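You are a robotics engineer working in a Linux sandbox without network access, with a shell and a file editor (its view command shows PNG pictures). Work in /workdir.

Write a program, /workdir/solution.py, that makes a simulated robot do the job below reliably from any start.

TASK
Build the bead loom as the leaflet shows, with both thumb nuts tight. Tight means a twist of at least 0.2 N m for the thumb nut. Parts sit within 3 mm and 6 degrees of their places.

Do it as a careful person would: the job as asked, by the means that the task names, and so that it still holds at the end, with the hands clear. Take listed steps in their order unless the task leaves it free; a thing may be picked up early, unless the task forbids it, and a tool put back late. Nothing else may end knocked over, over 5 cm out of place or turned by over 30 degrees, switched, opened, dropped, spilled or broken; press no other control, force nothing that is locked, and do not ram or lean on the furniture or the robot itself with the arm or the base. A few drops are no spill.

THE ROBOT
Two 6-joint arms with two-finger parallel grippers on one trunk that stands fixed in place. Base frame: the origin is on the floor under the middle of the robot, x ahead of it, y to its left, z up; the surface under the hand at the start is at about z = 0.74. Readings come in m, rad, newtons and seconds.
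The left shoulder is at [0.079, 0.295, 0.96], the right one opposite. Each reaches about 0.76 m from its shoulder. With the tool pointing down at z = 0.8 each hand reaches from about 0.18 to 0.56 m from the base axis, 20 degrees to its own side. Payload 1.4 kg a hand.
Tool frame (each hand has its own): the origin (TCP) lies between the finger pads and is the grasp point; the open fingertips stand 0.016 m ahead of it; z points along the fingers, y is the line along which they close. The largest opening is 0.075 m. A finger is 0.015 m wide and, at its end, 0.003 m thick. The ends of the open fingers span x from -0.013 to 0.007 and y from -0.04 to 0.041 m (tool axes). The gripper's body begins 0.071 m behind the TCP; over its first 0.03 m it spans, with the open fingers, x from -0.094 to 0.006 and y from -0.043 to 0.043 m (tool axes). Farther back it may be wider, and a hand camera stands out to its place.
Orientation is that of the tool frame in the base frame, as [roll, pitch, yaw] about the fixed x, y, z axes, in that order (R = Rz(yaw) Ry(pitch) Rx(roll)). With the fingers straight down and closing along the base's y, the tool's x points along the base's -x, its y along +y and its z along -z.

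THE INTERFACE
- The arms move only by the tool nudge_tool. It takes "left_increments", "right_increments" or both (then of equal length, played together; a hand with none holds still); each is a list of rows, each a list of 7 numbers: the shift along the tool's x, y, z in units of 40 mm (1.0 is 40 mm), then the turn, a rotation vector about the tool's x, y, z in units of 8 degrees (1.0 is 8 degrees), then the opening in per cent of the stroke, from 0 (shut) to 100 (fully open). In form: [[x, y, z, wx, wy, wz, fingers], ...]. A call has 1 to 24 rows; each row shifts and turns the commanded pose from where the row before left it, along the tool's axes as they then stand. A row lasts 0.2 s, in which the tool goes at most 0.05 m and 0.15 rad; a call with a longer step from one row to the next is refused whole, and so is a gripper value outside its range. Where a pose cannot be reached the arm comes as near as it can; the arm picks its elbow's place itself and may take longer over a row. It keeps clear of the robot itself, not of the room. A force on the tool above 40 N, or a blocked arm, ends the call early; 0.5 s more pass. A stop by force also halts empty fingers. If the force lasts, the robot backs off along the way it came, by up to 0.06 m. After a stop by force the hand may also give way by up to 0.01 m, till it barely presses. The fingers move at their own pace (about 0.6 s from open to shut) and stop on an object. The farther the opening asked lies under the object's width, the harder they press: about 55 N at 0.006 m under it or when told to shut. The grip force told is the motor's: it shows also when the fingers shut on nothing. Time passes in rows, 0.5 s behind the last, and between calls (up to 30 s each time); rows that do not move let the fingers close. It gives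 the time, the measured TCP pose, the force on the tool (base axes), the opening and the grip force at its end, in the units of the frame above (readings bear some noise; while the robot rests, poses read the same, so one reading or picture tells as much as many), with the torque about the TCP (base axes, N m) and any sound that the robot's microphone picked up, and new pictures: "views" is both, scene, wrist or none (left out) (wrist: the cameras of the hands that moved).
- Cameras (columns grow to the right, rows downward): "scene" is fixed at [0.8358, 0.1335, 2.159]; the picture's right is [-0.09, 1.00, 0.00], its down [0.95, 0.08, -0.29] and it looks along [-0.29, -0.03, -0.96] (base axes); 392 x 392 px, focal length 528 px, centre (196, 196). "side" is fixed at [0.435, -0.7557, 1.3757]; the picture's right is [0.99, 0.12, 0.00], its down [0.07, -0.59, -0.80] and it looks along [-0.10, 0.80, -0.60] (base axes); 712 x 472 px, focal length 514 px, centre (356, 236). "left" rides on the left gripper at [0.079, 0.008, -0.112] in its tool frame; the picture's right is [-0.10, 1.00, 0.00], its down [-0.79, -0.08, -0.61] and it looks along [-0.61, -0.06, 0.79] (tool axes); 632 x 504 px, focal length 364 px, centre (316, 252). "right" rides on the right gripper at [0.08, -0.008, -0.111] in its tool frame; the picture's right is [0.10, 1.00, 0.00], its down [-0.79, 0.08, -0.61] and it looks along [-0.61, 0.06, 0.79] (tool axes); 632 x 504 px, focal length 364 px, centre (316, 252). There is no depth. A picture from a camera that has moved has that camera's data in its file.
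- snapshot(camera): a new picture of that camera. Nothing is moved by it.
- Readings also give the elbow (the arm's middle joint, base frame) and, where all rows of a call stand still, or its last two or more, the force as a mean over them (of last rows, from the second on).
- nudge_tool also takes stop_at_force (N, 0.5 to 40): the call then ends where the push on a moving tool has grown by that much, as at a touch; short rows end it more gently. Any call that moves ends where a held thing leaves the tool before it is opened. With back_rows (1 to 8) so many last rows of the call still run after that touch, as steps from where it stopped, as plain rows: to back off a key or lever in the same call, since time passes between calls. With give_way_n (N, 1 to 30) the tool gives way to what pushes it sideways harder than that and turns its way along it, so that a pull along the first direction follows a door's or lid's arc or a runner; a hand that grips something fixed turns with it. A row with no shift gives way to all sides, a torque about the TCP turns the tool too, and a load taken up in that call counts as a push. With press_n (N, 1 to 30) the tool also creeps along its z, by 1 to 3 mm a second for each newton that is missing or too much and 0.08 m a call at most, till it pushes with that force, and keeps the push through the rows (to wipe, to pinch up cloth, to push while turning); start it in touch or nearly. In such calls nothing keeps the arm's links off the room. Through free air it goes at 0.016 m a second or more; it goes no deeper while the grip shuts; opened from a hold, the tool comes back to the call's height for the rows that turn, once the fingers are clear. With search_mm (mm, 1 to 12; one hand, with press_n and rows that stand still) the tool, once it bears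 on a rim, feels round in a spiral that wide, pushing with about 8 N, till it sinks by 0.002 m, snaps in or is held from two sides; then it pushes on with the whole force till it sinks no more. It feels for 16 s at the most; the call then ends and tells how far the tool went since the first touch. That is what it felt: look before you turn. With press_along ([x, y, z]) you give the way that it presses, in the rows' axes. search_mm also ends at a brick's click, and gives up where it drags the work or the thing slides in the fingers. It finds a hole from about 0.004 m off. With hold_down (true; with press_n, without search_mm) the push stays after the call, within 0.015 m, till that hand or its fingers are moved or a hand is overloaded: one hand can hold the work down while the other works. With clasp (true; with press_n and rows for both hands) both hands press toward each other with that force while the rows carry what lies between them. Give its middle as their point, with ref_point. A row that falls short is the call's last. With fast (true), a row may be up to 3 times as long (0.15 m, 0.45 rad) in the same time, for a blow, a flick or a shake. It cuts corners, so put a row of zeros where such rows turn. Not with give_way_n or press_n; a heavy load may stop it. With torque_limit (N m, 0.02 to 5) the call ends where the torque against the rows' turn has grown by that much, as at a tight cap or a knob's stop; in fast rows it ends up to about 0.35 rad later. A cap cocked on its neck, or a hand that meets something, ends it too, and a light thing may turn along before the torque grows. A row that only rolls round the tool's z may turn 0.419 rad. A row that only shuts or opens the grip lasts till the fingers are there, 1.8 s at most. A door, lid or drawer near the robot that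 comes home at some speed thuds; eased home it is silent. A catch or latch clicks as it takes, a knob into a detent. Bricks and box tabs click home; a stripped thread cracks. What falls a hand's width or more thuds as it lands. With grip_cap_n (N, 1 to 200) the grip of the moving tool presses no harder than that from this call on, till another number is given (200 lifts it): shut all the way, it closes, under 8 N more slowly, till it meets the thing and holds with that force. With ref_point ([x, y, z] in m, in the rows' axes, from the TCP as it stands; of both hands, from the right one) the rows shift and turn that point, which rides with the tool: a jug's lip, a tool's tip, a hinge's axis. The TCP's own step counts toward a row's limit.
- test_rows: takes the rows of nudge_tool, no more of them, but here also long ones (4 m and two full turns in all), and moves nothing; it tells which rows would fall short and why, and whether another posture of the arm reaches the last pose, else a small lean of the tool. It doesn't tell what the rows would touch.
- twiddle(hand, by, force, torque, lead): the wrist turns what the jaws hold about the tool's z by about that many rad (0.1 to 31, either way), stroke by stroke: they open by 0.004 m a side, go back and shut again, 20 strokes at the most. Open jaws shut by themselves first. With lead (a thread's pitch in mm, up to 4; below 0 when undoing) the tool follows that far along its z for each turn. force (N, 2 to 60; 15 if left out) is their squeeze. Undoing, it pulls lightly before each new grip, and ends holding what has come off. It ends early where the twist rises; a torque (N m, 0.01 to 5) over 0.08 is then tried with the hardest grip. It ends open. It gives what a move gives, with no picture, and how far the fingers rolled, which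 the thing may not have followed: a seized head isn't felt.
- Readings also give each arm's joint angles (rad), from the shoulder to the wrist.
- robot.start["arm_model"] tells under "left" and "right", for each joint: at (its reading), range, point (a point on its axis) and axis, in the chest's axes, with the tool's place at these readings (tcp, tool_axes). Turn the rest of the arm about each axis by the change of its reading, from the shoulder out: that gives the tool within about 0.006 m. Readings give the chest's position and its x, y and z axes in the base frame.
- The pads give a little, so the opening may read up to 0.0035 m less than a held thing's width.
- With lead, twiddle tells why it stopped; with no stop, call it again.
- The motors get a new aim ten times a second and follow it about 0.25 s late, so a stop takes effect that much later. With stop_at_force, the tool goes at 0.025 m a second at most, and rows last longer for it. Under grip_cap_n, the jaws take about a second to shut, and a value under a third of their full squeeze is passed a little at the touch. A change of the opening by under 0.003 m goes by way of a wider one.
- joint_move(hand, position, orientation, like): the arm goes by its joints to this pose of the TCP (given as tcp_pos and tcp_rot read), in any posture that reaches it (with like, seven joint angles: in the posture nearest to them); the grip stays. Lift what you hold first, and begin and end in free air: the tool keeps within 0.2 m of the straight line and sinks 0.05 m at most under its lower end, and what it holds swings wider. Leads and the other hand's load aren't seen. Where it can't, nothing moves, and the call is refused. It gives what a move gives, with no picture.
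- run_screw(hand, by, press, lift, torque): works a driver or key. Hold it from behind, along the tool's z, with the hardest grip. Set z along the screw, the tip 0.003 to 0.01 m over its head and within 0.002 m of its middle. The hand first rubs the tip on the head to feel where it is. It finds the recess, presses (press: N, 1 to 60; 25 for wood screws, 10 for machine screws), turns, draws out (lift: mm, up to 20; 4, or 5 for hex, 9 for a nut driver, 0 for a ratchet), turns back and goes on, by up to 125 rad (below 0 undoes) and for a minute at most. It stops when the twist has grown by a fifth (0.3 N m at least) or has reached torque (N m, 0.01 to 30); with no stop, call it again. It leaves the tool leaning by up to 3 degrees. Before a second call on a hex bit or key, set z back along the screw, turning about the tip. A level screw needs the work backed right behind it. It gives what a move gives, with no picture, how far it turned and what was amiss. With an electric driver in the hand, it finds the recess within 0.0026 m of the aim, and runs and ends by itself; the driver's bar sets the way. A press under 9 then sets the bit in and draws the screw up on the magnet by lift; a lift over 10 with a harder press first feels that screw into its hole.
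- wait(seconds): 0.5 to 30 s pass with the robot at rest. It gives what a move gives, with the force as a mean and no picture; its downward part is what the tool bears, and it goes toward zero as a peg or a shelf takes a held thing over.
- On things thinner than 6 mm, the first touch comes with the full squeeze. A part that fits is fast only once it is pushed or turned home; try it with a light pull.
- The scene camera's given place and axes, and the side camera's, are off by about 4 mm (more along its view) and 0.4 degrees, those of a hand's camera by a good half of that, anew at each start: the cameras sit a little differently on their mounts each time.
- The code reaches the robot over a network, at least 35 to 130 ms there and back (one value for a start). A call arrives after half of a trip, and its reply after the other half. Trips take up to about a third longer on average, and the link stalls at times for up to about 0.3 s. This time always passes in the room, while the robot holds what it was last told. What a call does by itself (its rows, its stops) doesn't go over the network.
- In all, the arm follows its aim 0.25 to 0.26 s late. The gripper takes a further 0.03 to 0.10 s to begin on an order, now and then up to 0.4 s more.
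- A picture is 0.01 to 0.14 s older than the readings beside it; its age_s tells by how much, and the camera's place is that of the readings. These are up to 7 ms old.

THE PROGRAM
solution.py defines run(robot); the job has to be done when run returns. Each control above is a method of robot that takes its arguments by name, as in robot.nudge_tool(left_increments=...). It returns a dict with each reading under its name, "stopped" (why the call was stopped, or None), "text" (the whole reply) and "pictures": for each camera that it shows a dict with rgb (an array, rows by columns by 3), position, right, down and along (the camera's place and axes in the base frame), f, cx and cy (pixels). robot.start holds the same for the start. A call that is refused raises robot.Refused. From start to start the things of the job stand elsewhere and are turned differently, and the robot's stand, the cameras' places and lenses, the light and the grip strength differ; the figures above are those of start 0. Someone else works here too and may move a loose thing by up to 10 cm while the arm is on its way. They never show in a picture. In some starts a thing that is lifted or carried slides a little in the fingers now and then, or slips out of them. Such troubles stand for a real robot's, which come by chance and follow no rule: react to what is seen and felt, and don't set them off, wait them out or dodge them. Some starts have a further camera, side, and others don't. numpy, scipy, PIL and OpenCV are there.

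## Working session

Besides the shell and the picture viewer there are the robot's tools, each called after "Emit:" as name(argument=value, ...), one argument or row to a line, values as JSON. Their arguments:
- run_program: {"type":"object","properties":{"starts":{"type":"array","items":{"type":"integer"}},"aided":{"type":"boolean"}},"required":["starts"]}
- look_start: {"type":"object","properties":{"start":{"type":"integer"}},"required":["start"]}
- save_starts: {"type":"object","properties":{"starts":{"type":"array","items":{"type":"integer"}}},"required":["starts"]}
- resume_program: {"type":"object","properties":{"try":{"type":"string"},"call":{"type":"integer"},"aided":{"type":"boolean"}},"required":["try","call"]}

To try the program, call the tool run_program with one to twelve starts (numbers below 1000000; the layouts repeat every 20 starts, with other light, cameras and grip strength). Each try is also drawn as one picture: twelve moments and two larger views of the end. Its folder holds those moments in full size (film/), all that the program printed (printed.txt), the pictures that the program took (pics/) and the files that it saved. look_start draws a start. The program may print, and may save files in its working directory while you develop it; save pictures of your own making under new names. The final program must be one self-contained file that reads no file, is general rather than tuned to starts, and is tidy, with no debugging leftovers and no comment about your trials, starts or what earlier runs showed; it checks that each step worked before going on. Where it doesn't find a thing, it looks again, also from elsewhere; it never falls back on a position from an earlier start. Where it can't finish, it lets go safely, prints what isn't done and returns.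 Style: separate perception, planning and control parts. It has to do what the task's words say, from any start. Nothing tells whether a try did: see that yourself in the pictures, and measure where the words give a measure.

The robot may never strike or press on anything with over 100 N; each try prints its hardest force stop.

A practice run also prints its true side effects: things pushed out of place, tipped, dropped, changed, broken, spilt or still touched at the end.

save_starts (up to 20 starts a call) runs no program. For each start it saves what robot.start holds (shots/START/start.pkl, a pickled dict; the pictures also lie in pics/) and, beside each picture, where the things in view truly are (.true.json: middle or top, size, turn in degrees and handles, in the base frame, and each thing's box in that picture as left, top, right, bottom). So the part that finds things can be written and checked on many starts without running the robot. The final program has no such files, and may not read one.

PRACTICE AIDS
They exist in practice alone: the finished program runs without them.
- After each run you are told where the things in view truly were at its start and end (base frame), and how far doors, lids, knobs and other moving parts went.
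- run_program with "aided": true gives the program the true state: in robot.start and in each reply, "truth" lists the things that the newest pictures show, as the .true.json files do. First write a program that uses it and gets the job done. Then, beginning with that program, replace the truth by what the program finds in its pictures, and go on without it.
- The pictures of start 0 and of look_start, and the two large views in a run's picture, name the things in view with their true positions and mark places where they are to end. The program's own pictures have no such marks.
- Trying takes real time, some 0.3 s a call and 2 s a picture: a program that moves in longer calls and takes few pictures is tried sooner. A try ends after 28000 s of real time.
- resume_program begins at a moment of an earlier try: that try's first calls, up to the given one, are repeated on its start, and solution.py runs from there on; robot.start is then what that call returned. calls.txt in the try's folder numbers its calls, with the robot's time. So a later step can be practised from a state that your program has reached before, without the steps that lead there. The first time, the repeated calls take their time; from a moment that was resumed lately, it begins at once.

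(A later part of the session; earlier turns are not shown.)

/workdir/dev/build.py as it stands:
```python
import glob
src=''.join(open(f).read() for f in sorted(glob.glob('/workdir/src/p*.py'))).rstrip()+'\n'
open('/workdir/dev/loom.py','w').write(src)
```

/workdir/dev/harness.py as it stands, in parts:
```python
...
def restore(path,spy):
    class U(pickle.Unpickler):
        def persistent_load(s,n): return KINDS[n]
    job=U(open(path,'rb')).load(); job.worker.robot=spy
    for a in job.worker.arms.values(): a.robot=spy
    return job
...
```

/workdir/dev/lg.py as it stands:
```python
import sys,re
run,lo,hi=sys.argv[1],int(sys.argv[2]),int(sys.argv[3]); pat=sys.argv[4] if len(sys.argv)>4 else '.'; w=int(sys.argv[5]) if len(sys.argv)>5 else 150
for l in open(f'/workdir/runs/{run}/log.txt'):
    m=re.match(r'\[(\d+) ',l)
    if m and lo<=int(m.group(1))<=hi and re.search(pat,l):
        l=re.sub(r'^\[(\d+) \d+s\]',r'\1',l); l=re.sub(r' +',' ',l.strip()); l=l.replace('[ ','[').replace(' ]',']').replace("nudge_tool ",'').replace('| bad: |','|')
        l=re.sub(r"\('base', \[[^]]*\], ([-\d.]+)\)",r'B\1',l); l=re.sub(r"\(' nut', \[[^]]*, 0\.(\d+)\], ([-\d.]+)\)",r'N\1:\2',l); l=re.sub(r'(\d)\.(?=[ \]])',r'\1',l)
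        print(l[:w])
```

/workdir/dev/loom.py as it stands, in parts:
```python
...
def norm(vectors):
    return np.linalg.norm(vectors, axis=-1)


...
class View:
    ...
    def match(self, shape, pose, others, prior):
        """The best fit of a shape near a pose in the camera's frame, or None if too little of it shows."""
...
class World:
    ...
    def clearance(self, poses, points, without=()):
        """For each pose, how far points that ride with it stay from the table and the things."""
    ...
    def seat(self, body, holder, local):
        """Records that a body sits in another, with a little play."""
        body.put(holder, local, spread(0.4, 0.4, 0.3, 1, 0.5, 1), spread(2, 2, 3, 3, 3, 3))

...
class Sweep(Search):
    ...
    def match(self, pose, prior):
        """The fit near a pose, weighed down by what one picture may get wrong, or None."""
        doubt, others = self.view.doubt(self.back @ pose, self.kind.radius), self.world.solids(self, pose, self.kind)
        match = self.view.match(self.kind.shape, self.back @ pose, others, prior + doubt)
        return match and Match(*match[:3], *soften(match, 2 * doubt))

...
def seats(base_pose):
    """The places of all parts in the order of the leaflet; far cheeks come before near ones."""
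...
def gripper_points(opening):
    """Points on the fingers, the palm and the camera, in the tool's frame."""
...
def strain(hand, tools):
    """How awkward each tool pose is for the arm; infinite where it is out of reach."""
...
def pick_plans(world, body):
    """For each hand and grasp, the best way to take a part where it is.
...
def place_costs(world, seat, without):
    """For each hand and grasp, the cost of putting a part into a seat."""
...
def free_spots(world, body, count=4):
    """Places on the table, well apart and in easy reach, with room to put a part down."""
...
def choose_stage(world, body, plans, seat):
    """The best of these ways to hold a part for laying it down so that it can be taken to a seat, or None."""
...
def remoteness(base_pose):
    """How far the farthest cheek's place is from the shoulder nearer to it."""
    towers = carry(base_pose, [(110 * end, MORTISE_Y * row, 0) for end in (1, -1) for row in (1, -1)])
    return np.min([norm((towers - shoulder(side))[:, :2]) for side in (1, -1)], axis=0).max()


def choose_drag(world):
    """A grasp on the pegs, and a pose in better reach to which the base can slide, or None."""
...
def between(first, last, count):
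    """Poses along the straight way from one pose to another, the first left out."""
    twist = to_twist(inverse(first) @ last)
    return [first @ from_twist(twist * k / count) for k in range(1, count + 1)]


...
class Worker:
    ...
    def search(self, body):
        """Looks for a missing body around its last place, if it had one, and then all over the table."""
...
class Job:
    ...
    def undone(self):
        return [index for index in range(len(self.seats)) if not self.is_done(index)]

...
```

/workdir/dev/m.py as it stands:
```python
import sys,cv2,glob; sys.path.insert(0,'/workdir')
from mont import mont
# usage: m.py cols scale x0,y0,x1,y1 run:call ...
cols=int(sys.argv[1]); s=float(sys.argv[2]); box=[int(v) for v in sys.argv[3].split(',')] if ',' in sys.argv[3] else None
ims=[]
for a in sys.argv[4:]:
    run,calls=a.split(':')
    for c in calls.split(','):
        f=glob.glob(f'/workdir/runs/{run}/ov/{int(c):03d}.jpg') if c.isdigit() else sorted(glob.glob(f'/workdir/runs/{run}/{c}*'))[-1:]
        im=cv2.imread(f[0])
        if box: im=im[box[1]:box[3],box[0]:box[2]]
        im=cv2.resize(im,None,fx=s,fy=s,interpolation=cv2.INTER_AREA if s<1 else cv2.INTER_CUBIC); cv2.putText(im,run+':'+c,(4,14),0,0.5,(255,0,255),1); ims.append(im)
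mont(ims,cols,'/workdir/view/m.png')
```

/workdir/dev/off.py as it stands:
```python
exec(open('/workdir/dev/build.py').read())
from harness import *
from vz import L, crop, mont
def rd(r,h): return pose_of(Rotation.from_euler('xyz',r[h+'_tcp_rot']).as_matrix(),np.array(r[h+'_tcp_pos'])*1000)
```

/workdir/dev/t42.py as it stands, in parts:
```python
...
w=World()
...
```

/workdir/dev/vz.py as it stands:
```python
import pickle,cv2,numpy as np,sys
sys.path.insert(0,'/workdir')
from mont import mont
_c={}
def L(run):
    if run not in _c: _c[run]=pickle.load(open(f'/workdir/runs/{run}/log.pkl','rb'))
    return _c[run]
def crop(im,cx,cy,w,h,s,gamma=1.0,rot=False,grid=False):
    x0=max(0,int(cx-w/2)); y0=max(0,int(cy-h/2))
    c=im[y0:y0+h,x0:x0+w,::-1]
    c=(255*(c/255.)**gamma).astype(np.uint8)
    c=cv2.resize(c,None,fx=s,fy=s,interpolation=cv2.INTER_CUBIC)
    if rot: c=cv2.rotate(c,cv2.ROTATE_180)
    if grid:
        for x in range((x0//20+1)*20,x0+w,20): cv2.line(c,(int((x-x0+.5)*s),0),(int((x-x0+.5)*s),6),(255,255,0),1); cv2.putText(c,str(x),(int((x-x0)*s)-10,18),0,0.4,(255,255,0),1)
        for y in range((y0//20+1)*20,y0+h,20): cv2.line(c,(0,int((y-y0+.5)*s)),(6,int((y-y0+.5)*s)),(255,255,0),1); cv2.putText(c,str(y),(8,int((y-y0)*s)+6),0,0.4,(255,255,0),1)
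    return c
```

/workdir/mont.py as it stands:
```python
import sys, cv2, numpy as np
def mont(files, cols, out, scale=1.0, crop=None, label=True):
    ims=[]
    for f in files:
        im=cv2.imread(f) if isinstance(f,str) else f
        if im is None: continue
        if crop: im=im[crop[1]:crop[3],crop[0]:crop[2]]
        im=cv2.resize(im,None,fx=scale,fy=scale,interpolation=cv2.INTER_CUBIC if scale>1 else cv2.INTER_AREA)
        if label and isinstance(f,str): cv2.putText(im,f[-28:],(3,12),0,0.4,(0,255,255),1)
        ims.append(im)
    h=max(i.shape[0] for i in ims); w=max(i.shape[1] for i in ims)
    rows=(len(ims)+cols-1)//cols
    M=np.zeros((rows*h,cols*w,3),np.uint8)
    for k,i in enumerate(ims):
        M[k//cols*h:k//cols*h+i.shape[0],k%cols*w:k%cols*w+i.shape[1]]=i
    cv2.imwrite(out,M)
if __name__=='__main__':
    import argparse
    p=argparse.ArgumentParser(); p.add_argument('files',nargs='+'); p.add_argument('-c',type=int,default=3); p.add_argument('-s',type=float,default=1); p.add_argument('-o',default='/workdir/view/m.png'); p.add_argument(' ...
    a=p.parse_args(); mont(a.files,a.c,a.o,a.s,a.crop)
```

View /workdir/view/m.png

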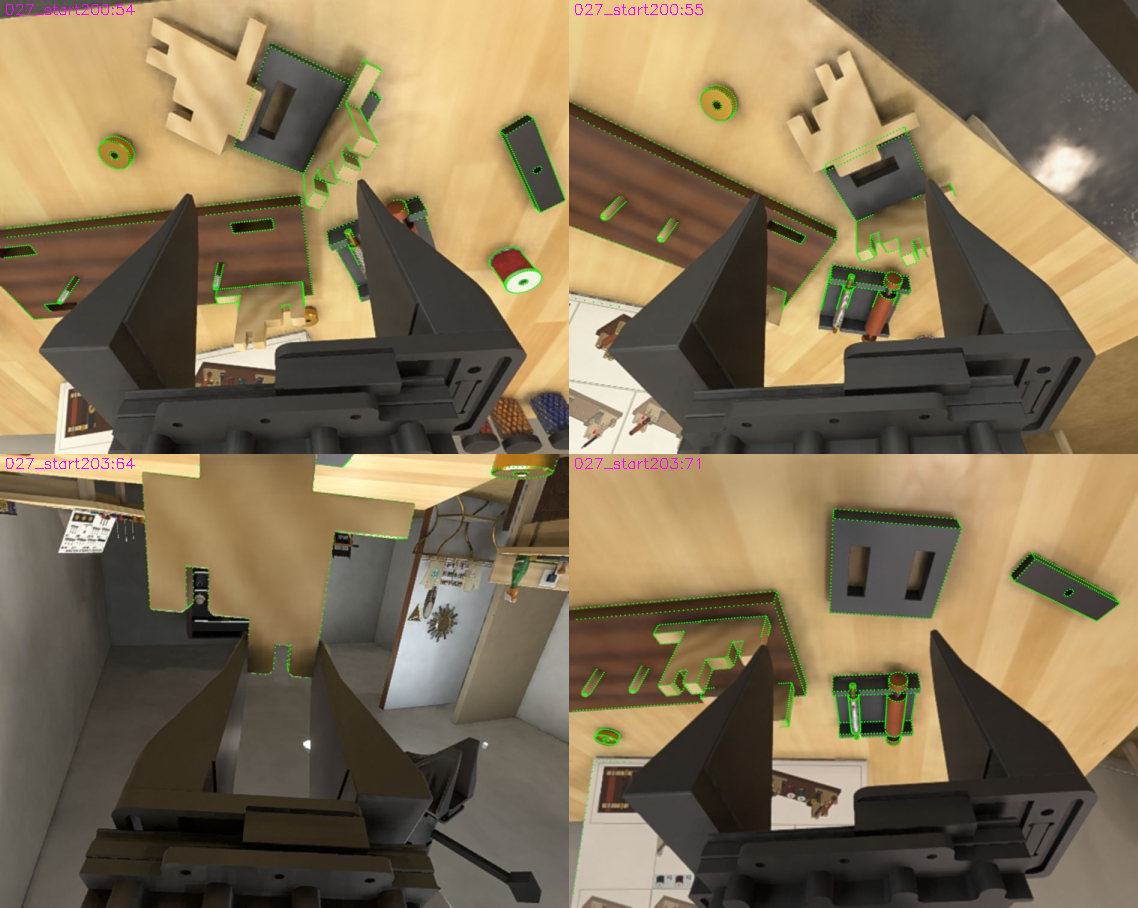

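```bash
cd /workdir/dev; ls ../runs/027_start200/*.pkl | xargs -n1 basename | tr '\n' ' '; cat > t48.py <<'E'
from off import *
job=restore(sys.argv[1],None); w=job.world; idx=job.undone()[0]; seat=job.seats[idx]
for part in [b for b in w.bodies if b.kind is seat.kind and b.parent is not w.base and b.known]:
    print(part.pose, job.shifts[part])
    picks=pick_plans(w,part); print([(h.name[0],i,round(p.cost,1),p.gap) for (h,i),p in sorted(picks.items(),key=lambda x:x[1].cost)])
    pl=place_costs(w,seat,[part]); print('place',[(h.name[0],i,round(c,1)) for (h,i),c in pl.items() if c<99])
    print('spots',free_spots(w,part))
    t=time.time(); st=choose_stage(w,part,picks.values(),seat); print(st and (st.cost,st.pose),time.time()-t)
E
python t48.py ../runs/027_start200/ck_090.pkl | sed 's/np.float64//g'
```

```text
ck_020.pkl ck_039.pkl ck_052.pkl ck_070.pkl ck_090.pkl ck_093.pkl ck_098.pkl ck_100.pkl ck_103.pkl ck_105.pkl ck_108.pkl ck_110.pkl ck_112.pkl ck_115.pkl log.pkl [[  0.9  -0.1  -0.5 327.7]
 [ -0.5  -0.2  -0.9 240. ]
 [ -0.    1.   -0.2 760.2]
 [  0.    0.    0.    1. ]] 0
[('r', 29, (2.1), 8), ('l', 39, (2.2), 8), ('l', 40, (2.3), 8), ('l', 28, (2.4), 8), ('l', 35, (2.5), 8), ('l', 29, (2.5), 8), ('l', 41, (2.6), 8), ('l', 36, (3.0), 8), ('l', 37, (3.4), 8), ('l', 42, (3.8), 8), ('r', 30, (5.3), 8), ('l', 43, (6.1), 8), ('l', 30, (6.5), 8), ('l', 38, (7.9), 8)]
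place [('l', 1, (1.5)), ('r', 1, (0.8)), ('l', 2, (0.1)), ('r', 2, (0.1)), ('l', 3, (0.3)), ('r', 3, (0.2)), ('l', 4, (0.4)), ('r', 4, (0.3)), ('l', 5, (0.6)), ('r', 5, (0.5)), ('l', 6, (0.8)), ('r', 6, (0.6)), ('l', 15, (1.4)), ('l', 16, (0.2)), ('l', 17, (0.4)), ('l', 18, (0.7)), ('l', 19, (0.9)), ('l', 20, (1.2)), ('r', 22, (0.7)), ('r', 23, (0.3)), ('r', 24, (0.6)), ('r', 25, (0.9)), ('r', 26, (1.2)), ('r', 27, (1.5)), ('l', 55, (1.7)), ('r', 55, (1.2)), ('l', 56, (1.3)), ('r', 56, (0.9)), ('l', 57, (1.0)), ('r', 57, (0.7))]
spots [array([ 420., -260.,  740.])]
None 0.25937771797180176
```

```bash
cd /workdir; for s in 201 202 204 205; do echo $s; grep -E 'SWEEP|swept' runs/027_start$s/log.txt | sed 's/\] \+/] /' | cut -c1-150; done; python dev/lg.py 027_start202 20 36 'plan|drag|TROUBLE|!!|aim|grasp' 220
```

```text
201
[35 143s] SWEEP cheek 0.76 [481.  235.  800.2] [-0.  0.  1.] [0.4 0.9 0. ] False 3
[35 143s] swept 31.2s True [([0.352, 0.404, 0.785], -21.0, 0), ([0.485, 0.235, 0.8], 66.0, 0)]
[123 337s] SWEEP bar 0.97 [417.9 500.8 744.7] [0. 0. 1.] [ 1.  -0.2 -0. ] True 3
[123 337s] swept 2.5s True [([0.422, 0.5, 0.745], 81.0, 0)]
[175 453s] SWEEP nut 0.83 [617.2 170.1 746.9] [-0.  0.  1.] [ 1. -0.  0.] True 2
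[175 453s] swept 2.2s True [([0.622, 0.17, 0.747], 67.0, 0)]
[357 958s] SWEEP roller 0.77 [502.9 387.7 773.6] [-0.  0.  1.] [-0.9  0.4 -0. ] False 3
[357 958s] swept 5.2s True [([0.507, 0.386, 0.773], -112.0, 9)]
[434 1119s] SWEEP reed 0.67 [ 496.4 -191.8  758.5] [-0.  0.  1.] [-1.  0. -0.] False 3
[434 1119s] swept 5.1s True [([0.501, -0.192, 0.76], -93.0, 27)]
[479 1229s] SWEEP teal spool 0.85 [506.1  95.2 776.3] [-0.  0.  1.] [1. 0. 0.] False 3
[479 1229s] swept 5.3s True [([0.511, 0.094, 0.776], -62.0, 0)]
202
[134 360s] SWEEP cheek 0.74 [489.2 205.9 785.3] [0. 0. 1.] [ 0.9 -0.5 -0. ] False 3
[134 360s] swept 15.7s True [([0.486, 0.21, 0.785], -29.0, 0), ([0.534, 0.101, 0.787], 44.0, 0), ([0.597, 0.037, 0.787], 44.0, 0)]
[196 516s] SWEEP bar 0.69 [460.1 -78.2 762.8] [ 0. -0.  1.] [ 0.9  0.5 -0. ] False 3
[196 516s] swept 4.4s True [([0.54, 0.045, 0.775], 44.0, 0), ([0.458, -0.075, 0.763], 118.0, 180)]
[341 900s] SWEEP nut 0.80 [ 535.4 -217.   746.6] [ 0. -0.  1.] [ 1. -0. -0.] True 3
[341 900s] swept 3.9s True [([0.535, -0.213, 0.747], -164.0, 0)]
[458 1211s] SWEEP roller 0.79 [ 629.8 -206.1  772.8] [ 0. -0.  1.] [ 1.   0.2 -0. ] False 2
[458 1211s] swept 4.1s True [([0.629, -0.201, 0.774], -78.0, 9)]
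[515 1336s] SWEEP reed 0.73 [ 647.  -244.7  766.7] [0.  0.1 1. ] [ 1.  0. -0.] False 2
[515 1336s] swept 2.0s True [([0.647, -0.24, 0.768], -90.0, 9)]
[549 1413s] SWEEP teal spool 0.83 [ 541.1 -193.8  756.8] [ 0.6  0.8 -0. ] [-0. -0. -1.] True 3
[549 1413s] swept 2.9s True [([0.541, -0.19, 0.757], -39.0, 90)]
204
[52 169s] SWEEP cheek 0.80 [338.4 323.7 798.5] [-0. -0.  1.] [1.  0.2 0. ] False 2
[52 169s] swept 23.1s True [([0.339, 0.326, 0.798], 11.0, 0), ([0.506, 0.168, 0.787], 95.0, 0)]
[130 344s] SWEEP bar 0.93 [533.3 383.3 744.8] [ 0. -0.  1.] [-1.   0.3  0. ] True 3
[130 344s] swept 3.0s True [([0.533, 0.385, 0.745], 75.0, 0)]
[274 698s] SWEEP nut 0.84 [ 344.3 -302.   746.7] [-0. -0.  1.] [1. 0. 0.] True 3
[274 698s] swept 3.5s True [([0.346, -0.299, 0.747], -3.0, 0)]
[371 962s] SWEEP roller 0.84 [539.5 321.8 760.4] [-0.  0.  1.] [1.  0.1 0. ] False 3
[371 962s] swept 4.8s True [([0.54, 0.323, 0.76], -86.0, 9)]
[428 1085s] SWEEP reed 0.68 [546.6 261.7 765.4] [-0. -0.  1.] [1.  0.1 0. ] False 3
[428 1085s] swept 5.7s True [([0.547, 0.263, 0.766], 94.0, 99)]
[502 1242s] SWEEP red spool 0.87 [324.5 138.  757.8] [-0. -0.  1.] [ 1. -0.  0.] True 3
[502 1242s] swept 4.9s True [([0.326, 0.139, 0.758], 4.0, 0)]
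205
[94 238s] SWEEP cheek 0.86 [508.4 319.2 745.8] [-0.4  0.9 -0. ] [0.9 0.4 0. ] True 3
[94 238s] swept 15.7s True [([0.514, 0.315, 0.746], 21.0, 90), ([0.56, 0.139, 0.787], 95.0, 0), ([0.471, 0.131, 0.787], 95.0, 0)]
[131 317s] SWEEP bar 0.91 [632.4 418.5 744.6] [-0. -0.  1.] [-1.   0.1 -0. ] True 2
[131 317s] swept 1.9s True [([0.639, 0.413, 0.745], 82.0, 0)]
[196 466s] SWEEP nut 0.87 [402.7 -84.1 746.6] [0. 0. 1.] [ 1.  0. -0.] True 3
[196 466s] swept 3.2s True [([0.403, -0.086, 0.747], 79.0, 0)]
[426 1078s] SWEEP roller 0.85 [ 540.1 -187.5  751. ] [-0. -0.  1.] [1. 0. 0.] True 3
[426 1078s] swept 4.8s True [([0.539, -0.192, 0.751], 92.0, 137)]
[473 1176s] swept 2.7s False [([0.457, -0.277, 0.762], 172.0, 81)]
[474 1182s] swept 2.4s False [([0.457, -0.277, 0.762], 172.0, 81)]
[479 1204s] SWEEP reed 0.72 [ 458.4 -275.   761.5] [0.2 0.1 1. ] [ 0.9  0.4 -0.3] False 3
[479 1204s] swept 4.6s True [([0.457, -0.277, 0.762], 172.0, 81)]
[530 1313s] SWEEP red spool 0.89 [314.9 441.1 757.8] [-0. -0.  1.] [1. 0. 0.] True 3
[530 1313s] swept 3.5s True [([0.322, 0.439, 0.758], -56.0, 0)]
20 drag right 6.40 [[0.7 0.7 -0 502.4]
22 aim [-1.6 0.6 -5] 0.33
23 aim [-0.9 0.2 -0.5] 0.25
24 at grasp [0.5 1 2.1]
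25 at grasp [0.2 -1.1 -0.6]
28 dragged [6.5 -9.1 -0.3 -0 0 6.6] [B-1.0]
29 !! | stopped in row 13 (right hand): the held thing left the tool; the commanded pose is now the measured one
30 TROUBLE stopped in row 13 (right hand): the held thing left the tool; the commanded pose is now the measured one
33 drag right 4.21 [[0.9 0.5 -0 512.5]
34 TROUBLE the base has moved
```

```bash
cd /workdir/dev; cat > t49.py <<'E'
# when did things truly move? usage: t49.py run regex
import sys,pickle,re,numpy as np
lg=pickle.load(open(f'/workdir/runs/{sys.argv[1]}/log.pkl','rb')); seen=[]
for n,name,k,r in lg['calls']:
    for t in r.get('truth') or []:
        if re.search(sys.argv[2],t['name']):
            c=np.array(t['centre'])*1000
            near=[s for s in seen if s[0]==t['name'] and np.linalg.norm(s[1]-c)<130]
            if not near: seen.append([t['name'],c,t['yaw'],n]); print(n,'first',t['name'],c,t['yaw'])
            else:
                s=min(near,key=lambda s:np.linalg.norm(s[1]-c))
                if np.linalg.norm(s[1]-c)>2.5 or abs((s[2]-t['yaw']+180)%360-180)>2.5: print(n,'(last seen %d)'%s[3],t['name'],s[1],s[2],'->',c,t['yaw']); s[1],s[2]=c,t['yaw']
                s[3]=n
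E
python t49.py 027_start202 'stand|base|rest'; cd ..; python dev/lg.py 027_start202 24 50 . 170
```

```text
1 first loom base [560. -43. 766.] 5.0
1 first cheek stand [ 475. -232.  748.] 0.0
2 first roller rest [526. 321. 751.] -113.0
4 first cheek stand [481. 184. 748.] -28.0
28 (last seen 27) loom base [560. -43. 766.] 5.0 -> [551. -49. 766.] -1.0
29 (last seen 28) loom base [551. -49. 766.] -1.0 -> [527. -48. 766.] 7.0
29 (last seen 28) cheek stand [ 475. -232.  748.] 0.0 -> [ 453. -233.  748.] 18.0
53 (last seen 52) loom base [527. -48. 766.] 7.0 -> [515. -37. 766.] 16.0
54 (last seen 53) loom base [515. -37. 766.] 16.0 -> [504. -28. 766.] 25.0
55 (last seen 54) loom base [504. -28. 766.] 25.0 -> [493. -20. 766.] 35.0
56 (last seen 55) loom base [493. -20. 766.] 35.0 -> [482. -11. 766.] 44.0
447 first roller rest [ 652. -237.  751.] -77.0
24 see r base 0.78/317 | hand [-0.7 0 0.1]
24 at grasp [0.5 1 2.1]
25 see r base 0.75/328 | hand [-0 -0.1 0.5]
25 at grasp [0.2 -1.1 -0.6]
28 found base [553.2 -51 740] -8.75
28 see r base 0.78/318 | hand [0.2 -0.3 1.2]
28 dragged [6.5 -9.1 -0.3 -0 0 6.6] [B-1.0]
29 !! | stopped in row 13 (right hand): the held thing left the tool; the commanded pose is now the measured one
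30 TROUBLE stopped in row 13 (right hand): the held thing left the tool; the commanded pose is now the measured one
33 drag right 4.21 [[0.9 0.5 -0 512.5]
34 see r base 0.92/333 | hand [1.4 0.4 0.5]
34 TROUBLE the base has moved
37 drag left 4.05 [[0.7 -0.7 -0 489]
42 see l base 0.87/295 | bad: leafl 0.23/18 | hand [0.7 3.6 -2.4]
43 see l base 0.82/290 | bad: leafl 0.15/14 | hand [0.3 0.9 -0.4]
43 aim [-3.5 -7.5 3.7] 0.76
44 see l base 0.81/287 | bad: leafl 0.07/13 | hand [-0 0.2 -0.2]
44 aim [-4.6 -8.2 3.3] 0.85
45 see l base 0.81/284 | bad: leafl 0.12/12 | hand [-0.5 -0.6 0.4]
45 aim [-7 -6.1 -1.7] 0.89
46 see l base 0.81/289 | bad: leafl 0.15/15 | hand [0.1 0.6 -0.3]
46 aim [-2.1 -5.5 1.4] 0.73
47 see l base 0.82/292 | bad: leafl 0.10/16 | hand [-0 -0.2 -0.1]
47 aim [-4.8 -4.8 -0.7] 0.54
48 see l base 0.76/321 | bad: leafl 0.18/13 | hand [-0.6 -1.1 0.6]
48 at grasp [-3.3 -5.4 1.7]
49 see l base 0.77/319 | bad: leafl 0.19/12 | hand [-0.3 -0.4 0.3]
49 at grasp [-2.7 -5.4 1.7]
50 see l base 0.78/318 | bad: leafl 0.20/12 | hand [-0.2 -0.2 0.2]
50 at grasp [-2.6 -5.4 1.7]
```

```bash
cd /workdir; python dev/m.py 3 0.6 - 027_start202:25,28,34,45,50,53 && echo ok; ls runs/027_start202/film; cat dev/t42.py
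```

```text
ok
00_0s.png
01_52s.png
02_107s.png
03_158s.png
04_224s.png
05_370s.png
06_511s.png
07_794s.png
08_927s.png
09_1086s.png
10_1343s.png
11_1529s.png
from off import *
run,lo,hi=sys.argv[1],int(sys.argv[2]),int(sys.argv[3]); lg=L(run); np.set_printoptions(precision=0)
w=World()
for n,h,fn,q0,c0,cm,q,wd in lg['moves']:
    if lo<=n<=hi:
        lk=w.hands[h].parent; lk.read(q,np.zeros(6))
        c=[c for c in lg['calls'] if c[0]==n][0][3]; ja=np.delete(np.array(c[h+'_joint angles'] if h+'_joint angles' in c else c.get(h+'_joint_angles')),2)
        print(n,fn[:6],len(cm),'mv',(q-q0)[1:4]*1000,'lag',(cm[-1]-q)*1000,'lagJ',(cm[-1]-ja)*1000,'ik-J',(q-ja)*1000,'bend %.2f'%(q[2]-.24))
print([c[0] for c in lg['calls'] if c[1]=='joint_move' and lo-10<=c[0]<=hi])
```

View /workdir/view/m.png

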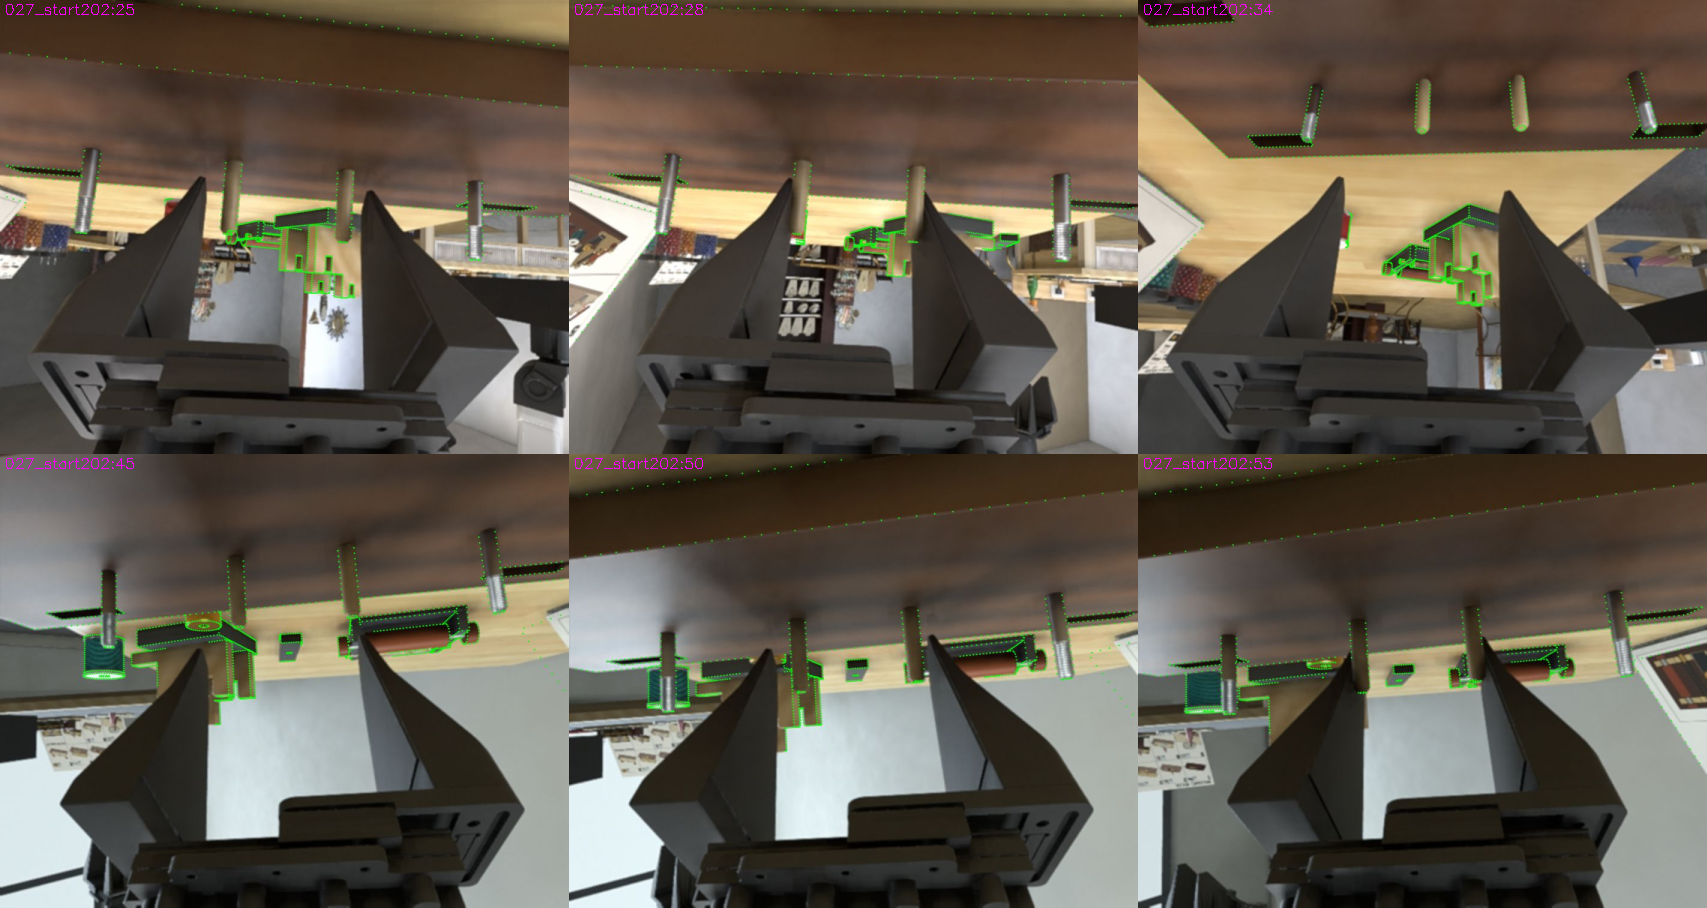

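```bash
cd /workdir/dev; python t42.py 027_start202 42 50; cat > t50.py <<'E'
from off import *
job=restore(sys.argv[1],None); w=job.world
plan,goal=choose_drag(w); print(plan.hand.name,plan.cost,goal[:2,3],np.degrees(np.arctan2(goal[1,0],goal[0,0])),remoteness(w.base.pose),remoteness(goal))
path=np.array([w.base.pose]+between(w.base.pose,goal,8))
print(w.clearance(path@plan.grasp.tool,gripper_points(60),[w.base]), strain(plan.hand,path@plan.grasp.tool), np.degrees(np.arccos(-plan.grasp.tool[2,2])))
E
python t50.py ../runs/027_start202/ck_020.pkl;  python t50.py ../runs/027_start202/ck_037.pkl; ls ../runs/027_start202/ck* | head -4
```

```text
42 travel 20 mv [ 949. -717. -686.] lag [-10.  35. -25. -14. -22.  -8.] lagJ [-10.  34. -24. -16. -21.  -8.] ik-J [ 0. -1.  2. -2.  1. -1.] bend 0.75
43 settle 8 mv [  47.   62. -107.] lag [ -5.  33.   7. -11.   5.   5.] lagJ [ -5.  33.   8. -12.   6.   4.] ik-J [ 0.  0.  0. -1.  2. -0.] bend 0.81
44 settle 7 mv [ 3. -4.  5.] lag [ -9.  34.  11. -13.   5.   6.] lagJ [ -9.  36.  10. -13.   5.   7.] ik-J [-0.  2. -1.  1.  0.  1.] bend 0.80
45 settle 7 mv [ 2. 12. -3.] lag [-11.  35.  -1. -10.   7.   6.] lagJ [-12.  33.   1. -11.   8.   7.] ik-J [-1. -1.  2. -2.  1.  1.] bend 0.82
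46 settle 7 mv [-1. -6. -6.] lag [-11.  37.   0.  -1.   6.   7.] lagJ [-12.  35.   3.  -5.   7.   7.] ik-J [-0. -2.  3. -3.  0.  0.] bend 0.81
47 settle 7 mv [2. 2. 5.] lag [-10.  36.  -1.  -4.   9.   3.] lagJ [-10.  34.   2.  -7.  10.   4.] ik-J [ 0. -1.  3. -3.  1.  2.] bend 0.81
48 glide 8 mv [ 54.  11. -66.] lag [-15.  33.  12. -15.  -1.  -5.] lagJ [-15.  33.  12. -16.  -1.  -5.] ik-J [-0. -0.  0. -1.  0. -1.] bend 0.82
49 glide 3 mv [-1. -1. -1.] lag [-16.   0.   9. -11.  -3.  -6.] lagJ [-15.  -1.   8. -11.  -2.  -5.] ik-J [ 1. -1. -0.  0.  0.  0.] bend 0.82
50 glide 3 mv [-1.  1. -0.] lag [-16.  -0.   7.  -9.  -3.   9.] lagJ [-16.   0.   7.  -9.  -3.  10.] ik-J [ 0.  0.  0. -0.  0.  0.] bend 0.82
[38]
right 6.404640721804774 [502.4 -27.6] -45.734482769343714 676.3035385864645 595.5859160184514
[20.3  6.3  7.4  8.3 10.3 17.  25.5 26.2 29.3] [2.3 1.1 0.9 0.7 0.6 0.4 0.3 0.1 0.1] 45.0
left 4.0547268151074505 [489.  -12.3] 46.85726195587198 644.148175415848 597.9551439931919
[20.9 18.2 16.8 23.6 27.5 27.5 29.2 29.2 29.2] [0.9 0.7 0.5 0.4 0.3 0.2 0.1 0.1 0. ] 45.0
../runs/027_start202/ck_020.pkl
../runs/027_start202/ck_033.pkl
../runs/027_start202/ck_037.pkl
../runs/027_start202/ck_078.pkl
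```

```bash
cd /workdir/dev; cat > t51.py <<'E'
from off import *
run,lo,hi=sys.argv[1],int(sys.argv[2]),int(sys.argv[3]); lg=L(run); np.set_printoptions(precision=0)
ref=None
for n,h,fn,q0,c0,cm,q,wd in lg['moves']:
    if lo<=n<=hi:
        ref=q if ref is None else ref
        c=[c for c in lg['calls'] if c[0]==n][0][3]
        print(n,fn,'q',(q-ref)*1000,'cmd j1',(cm[:,0]-ref[0])*1000,'j5',(cm[:,4]-ref[4])*1000,'F',c[h+'_wrist_force'],c[h+'_elbow'])
E
python t51.py 027_start202 43 50; python - <<'E'
from off import *
job=restore('../runs/027_start202/ck_078.pkl',None); np.set_printoptions(precision=1)
for h,a in job.worker.arms.items(): print(h.name,h.parent.terms*1000,{k:v*1000 for k,v in a.trims.items()})
E
```

```text
43 settle q [0. 0. 0. 0. 0. 0.] cmd j1 [-15. -20. -26. -31. -13.  -9.  -5.  -5.] j5 [-16. -23. -30. -37.  -5.  -0.   5.   5.] F [0.3, -0.4, 1.6] [0.2723, 0.1737, 1.094]
44 settle q [-0.  3. -4.  5. -7. -3.] cmd j1 [-14. -22. -30. -18. -14. -10. -10.] j5 [-24. -32. -40. -12.  -7.  -2.  -2.] F [-0.8, 0.4, 1.4] [0.2723, 0.1737, 1.094]
45 settle q [ -4.   5.   8.   2. -10.  -4.] cmd j1 [-15. -22. -30. -23. -19. -15. -15.] j5 [-28. -34. -40. -13.  -8.  -3.  -3.] F [-0.3, 0.4, 1.7] [0.2714, 0.1759, 1.0953]
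46 settle q [-8.  4.  3. -4. -8. -4.] cmd j1 [-18. -25. -32. -27. -23. -19. -19.] j5 [-30. -35. -39. -12.  -7.  -2.  -2.] F [0.0, -0.3, 0.8] [0.2746, 0.1747, 1.0929]
47 settle q [ -8.   6.   5.   1. -13.  -0.] cmd j1 [-20. -26. -31. -27. -23. -19. -19.] j5 [-29. -35. -40. -14.  -9.  -4.  -4.] F [-0.6, -0.3, 1.8] [0.2734, 0.1728, 1.0884]
48 glide q [-11.  61.  16. -65. -14.  -2.] cmd j1 [-16. -18. -19. -21. -22. -24. -25. -25.] j5 [-16. -16. -16. -16. -15. -15. -15. -15.] F [0.2, -0.3, 1.7] [0.2842, 0.1724, 1.0815]
49 glide q [-12.  60.  15. -66. -14. -11.] cmd j1 [-22. -28. -28.] j5 [-17. -16. -16.] F [0.4, -0.9, 0.0] [0.2842, 0.1724, 1.0815]
50 glide q [-12.  59.  16. -66. -14. -10.] cmd j1 [-23. -29. -29.] j5 [-17. -16. -16.] F [2.9, -1.5, 0.3] [0.2842, 0.1724, 1.0815]
left [ -1.3  -4.5   1.7 -23.8   7.4 -13.    0.    1.2  -0.3   5.8  10.7   0.   -1.6  -1.8  -0.4  -1.1  -1.4  -0.9] {1: array([ 0.6,  1.7, -4. ,  0. ,  1.6, -1.7]), -1: array([0. , 0. , 0. , 2.2, 0. , 0. ])}
right [-17.   -4.2  -9.8  35.5 -22.2  30.7   0.    1.    1.8   1.6   8.9   0.   -5.1  -2.4  -1.3  -2.2  -1.7  -1.9] {1: array([-0.2,  0.1, -7.8,  0. ,  3.4,  1.4]), -1: array([0. , 0. , 0. , 5.4, 0. , 0. ])}
```

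```bash
cd /workdir; cat > dev/t52.py <<'E'
import re,glob,sys,numpy as np
for run in sorted(sum((glob.glob(f'/workdir/runs/{a}*') for a in sys.argv[1:]),[])):
    seq=[]
    for l in open(run+'/log.txt'):
        m=re.match(r'\[(\d+) \d+s\] +(\S+) ?(.*)',l)
        if not m or m[2]=='see': continue
        if m[2]=='aim': v=[float(x) for x in re.findall(r'-?\d+\.?\d*',m[3])]; seq.append((int(m[1]),round(np.hypot(*v[:2]),1),v[2],v[3]))
        else:
            if len(seq)>3 and min(s[1] for s in seq[2:])>1.6 or len(seq)>1 and seq[1][1]>4: print(run[-12:],seq[0][0],[s[1:3] for s in seq])
            seq=[]
E
python dev/t52.py 025 026 027 | sed 's/np.float64//g'
```

```text
025_start105 132 [((2.5), -5.2), ((5.9), -11.1), ((0.7), -8.1), ((3.5), -4.4), ((1.7), 5.1)]
025_start109 34 [((4.4), -0.8), ((4.1), -1.8), ((1.3), -0.6)]
026_start111 328 [((1.7), -0.1), ((0.8), -3.2), ((2.2), -2.6), ((2.2), 3.7), ((2.4), -4.7)]
026_start113 55 [((2.2), -0.3), ((1.6), 0.3), ((1.8), -0.5), ((2.5), -1.9), ((1.7), 1.8)]
026_start113 351 [((3.2), 1.7), ((2.4), 2.3), ((2.4), 3.1), ((2.1), -1.9)]
026_start114 32 [((3.5), 0.2), ((4.2), -2.6), ((3.8), -2.6), ((2.2), 0.1), ((1.4), 2.3)]
026_start115 252 [((1.3), 1.4), ((1.6), -2.1), ((1.8), 3.1), ((2.6), -1.0), ((2.1), 0.7)]
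026_start117 32 [((3.2), 0.2), ((2.4), -2.0), ((1.7), -1.1), ((2.7), 1.0), ((1.8), 1.5)]
026_start117 117 [((5.0), -1.3), ((6.4), 0.1), ((4.6), 1.1), ((4.9), 0.4), ((4.2), 1.3)]
026_start117 361 [((2.9), -3.3), ((1.5), -2.2), ((2.1), -2.3), ((1.8), 2.1)]
027_start202 43 [((8.3), 3.7), ((9.4), 3.3), ((9.3), -1.7), ((5.9), 1.4), ((6.8), -0.7)]
027_start202 62 [((6.8), -2.3), ((4.6), -2.0), ((2.6), -1.5), ((2.4), -1.1)]
027_start204 81 [((1.6), -0.6), ((1.8), -0.4), ((3.6), -2.4), ((2.6), 1.0), ((1.7), 0.8)]
```

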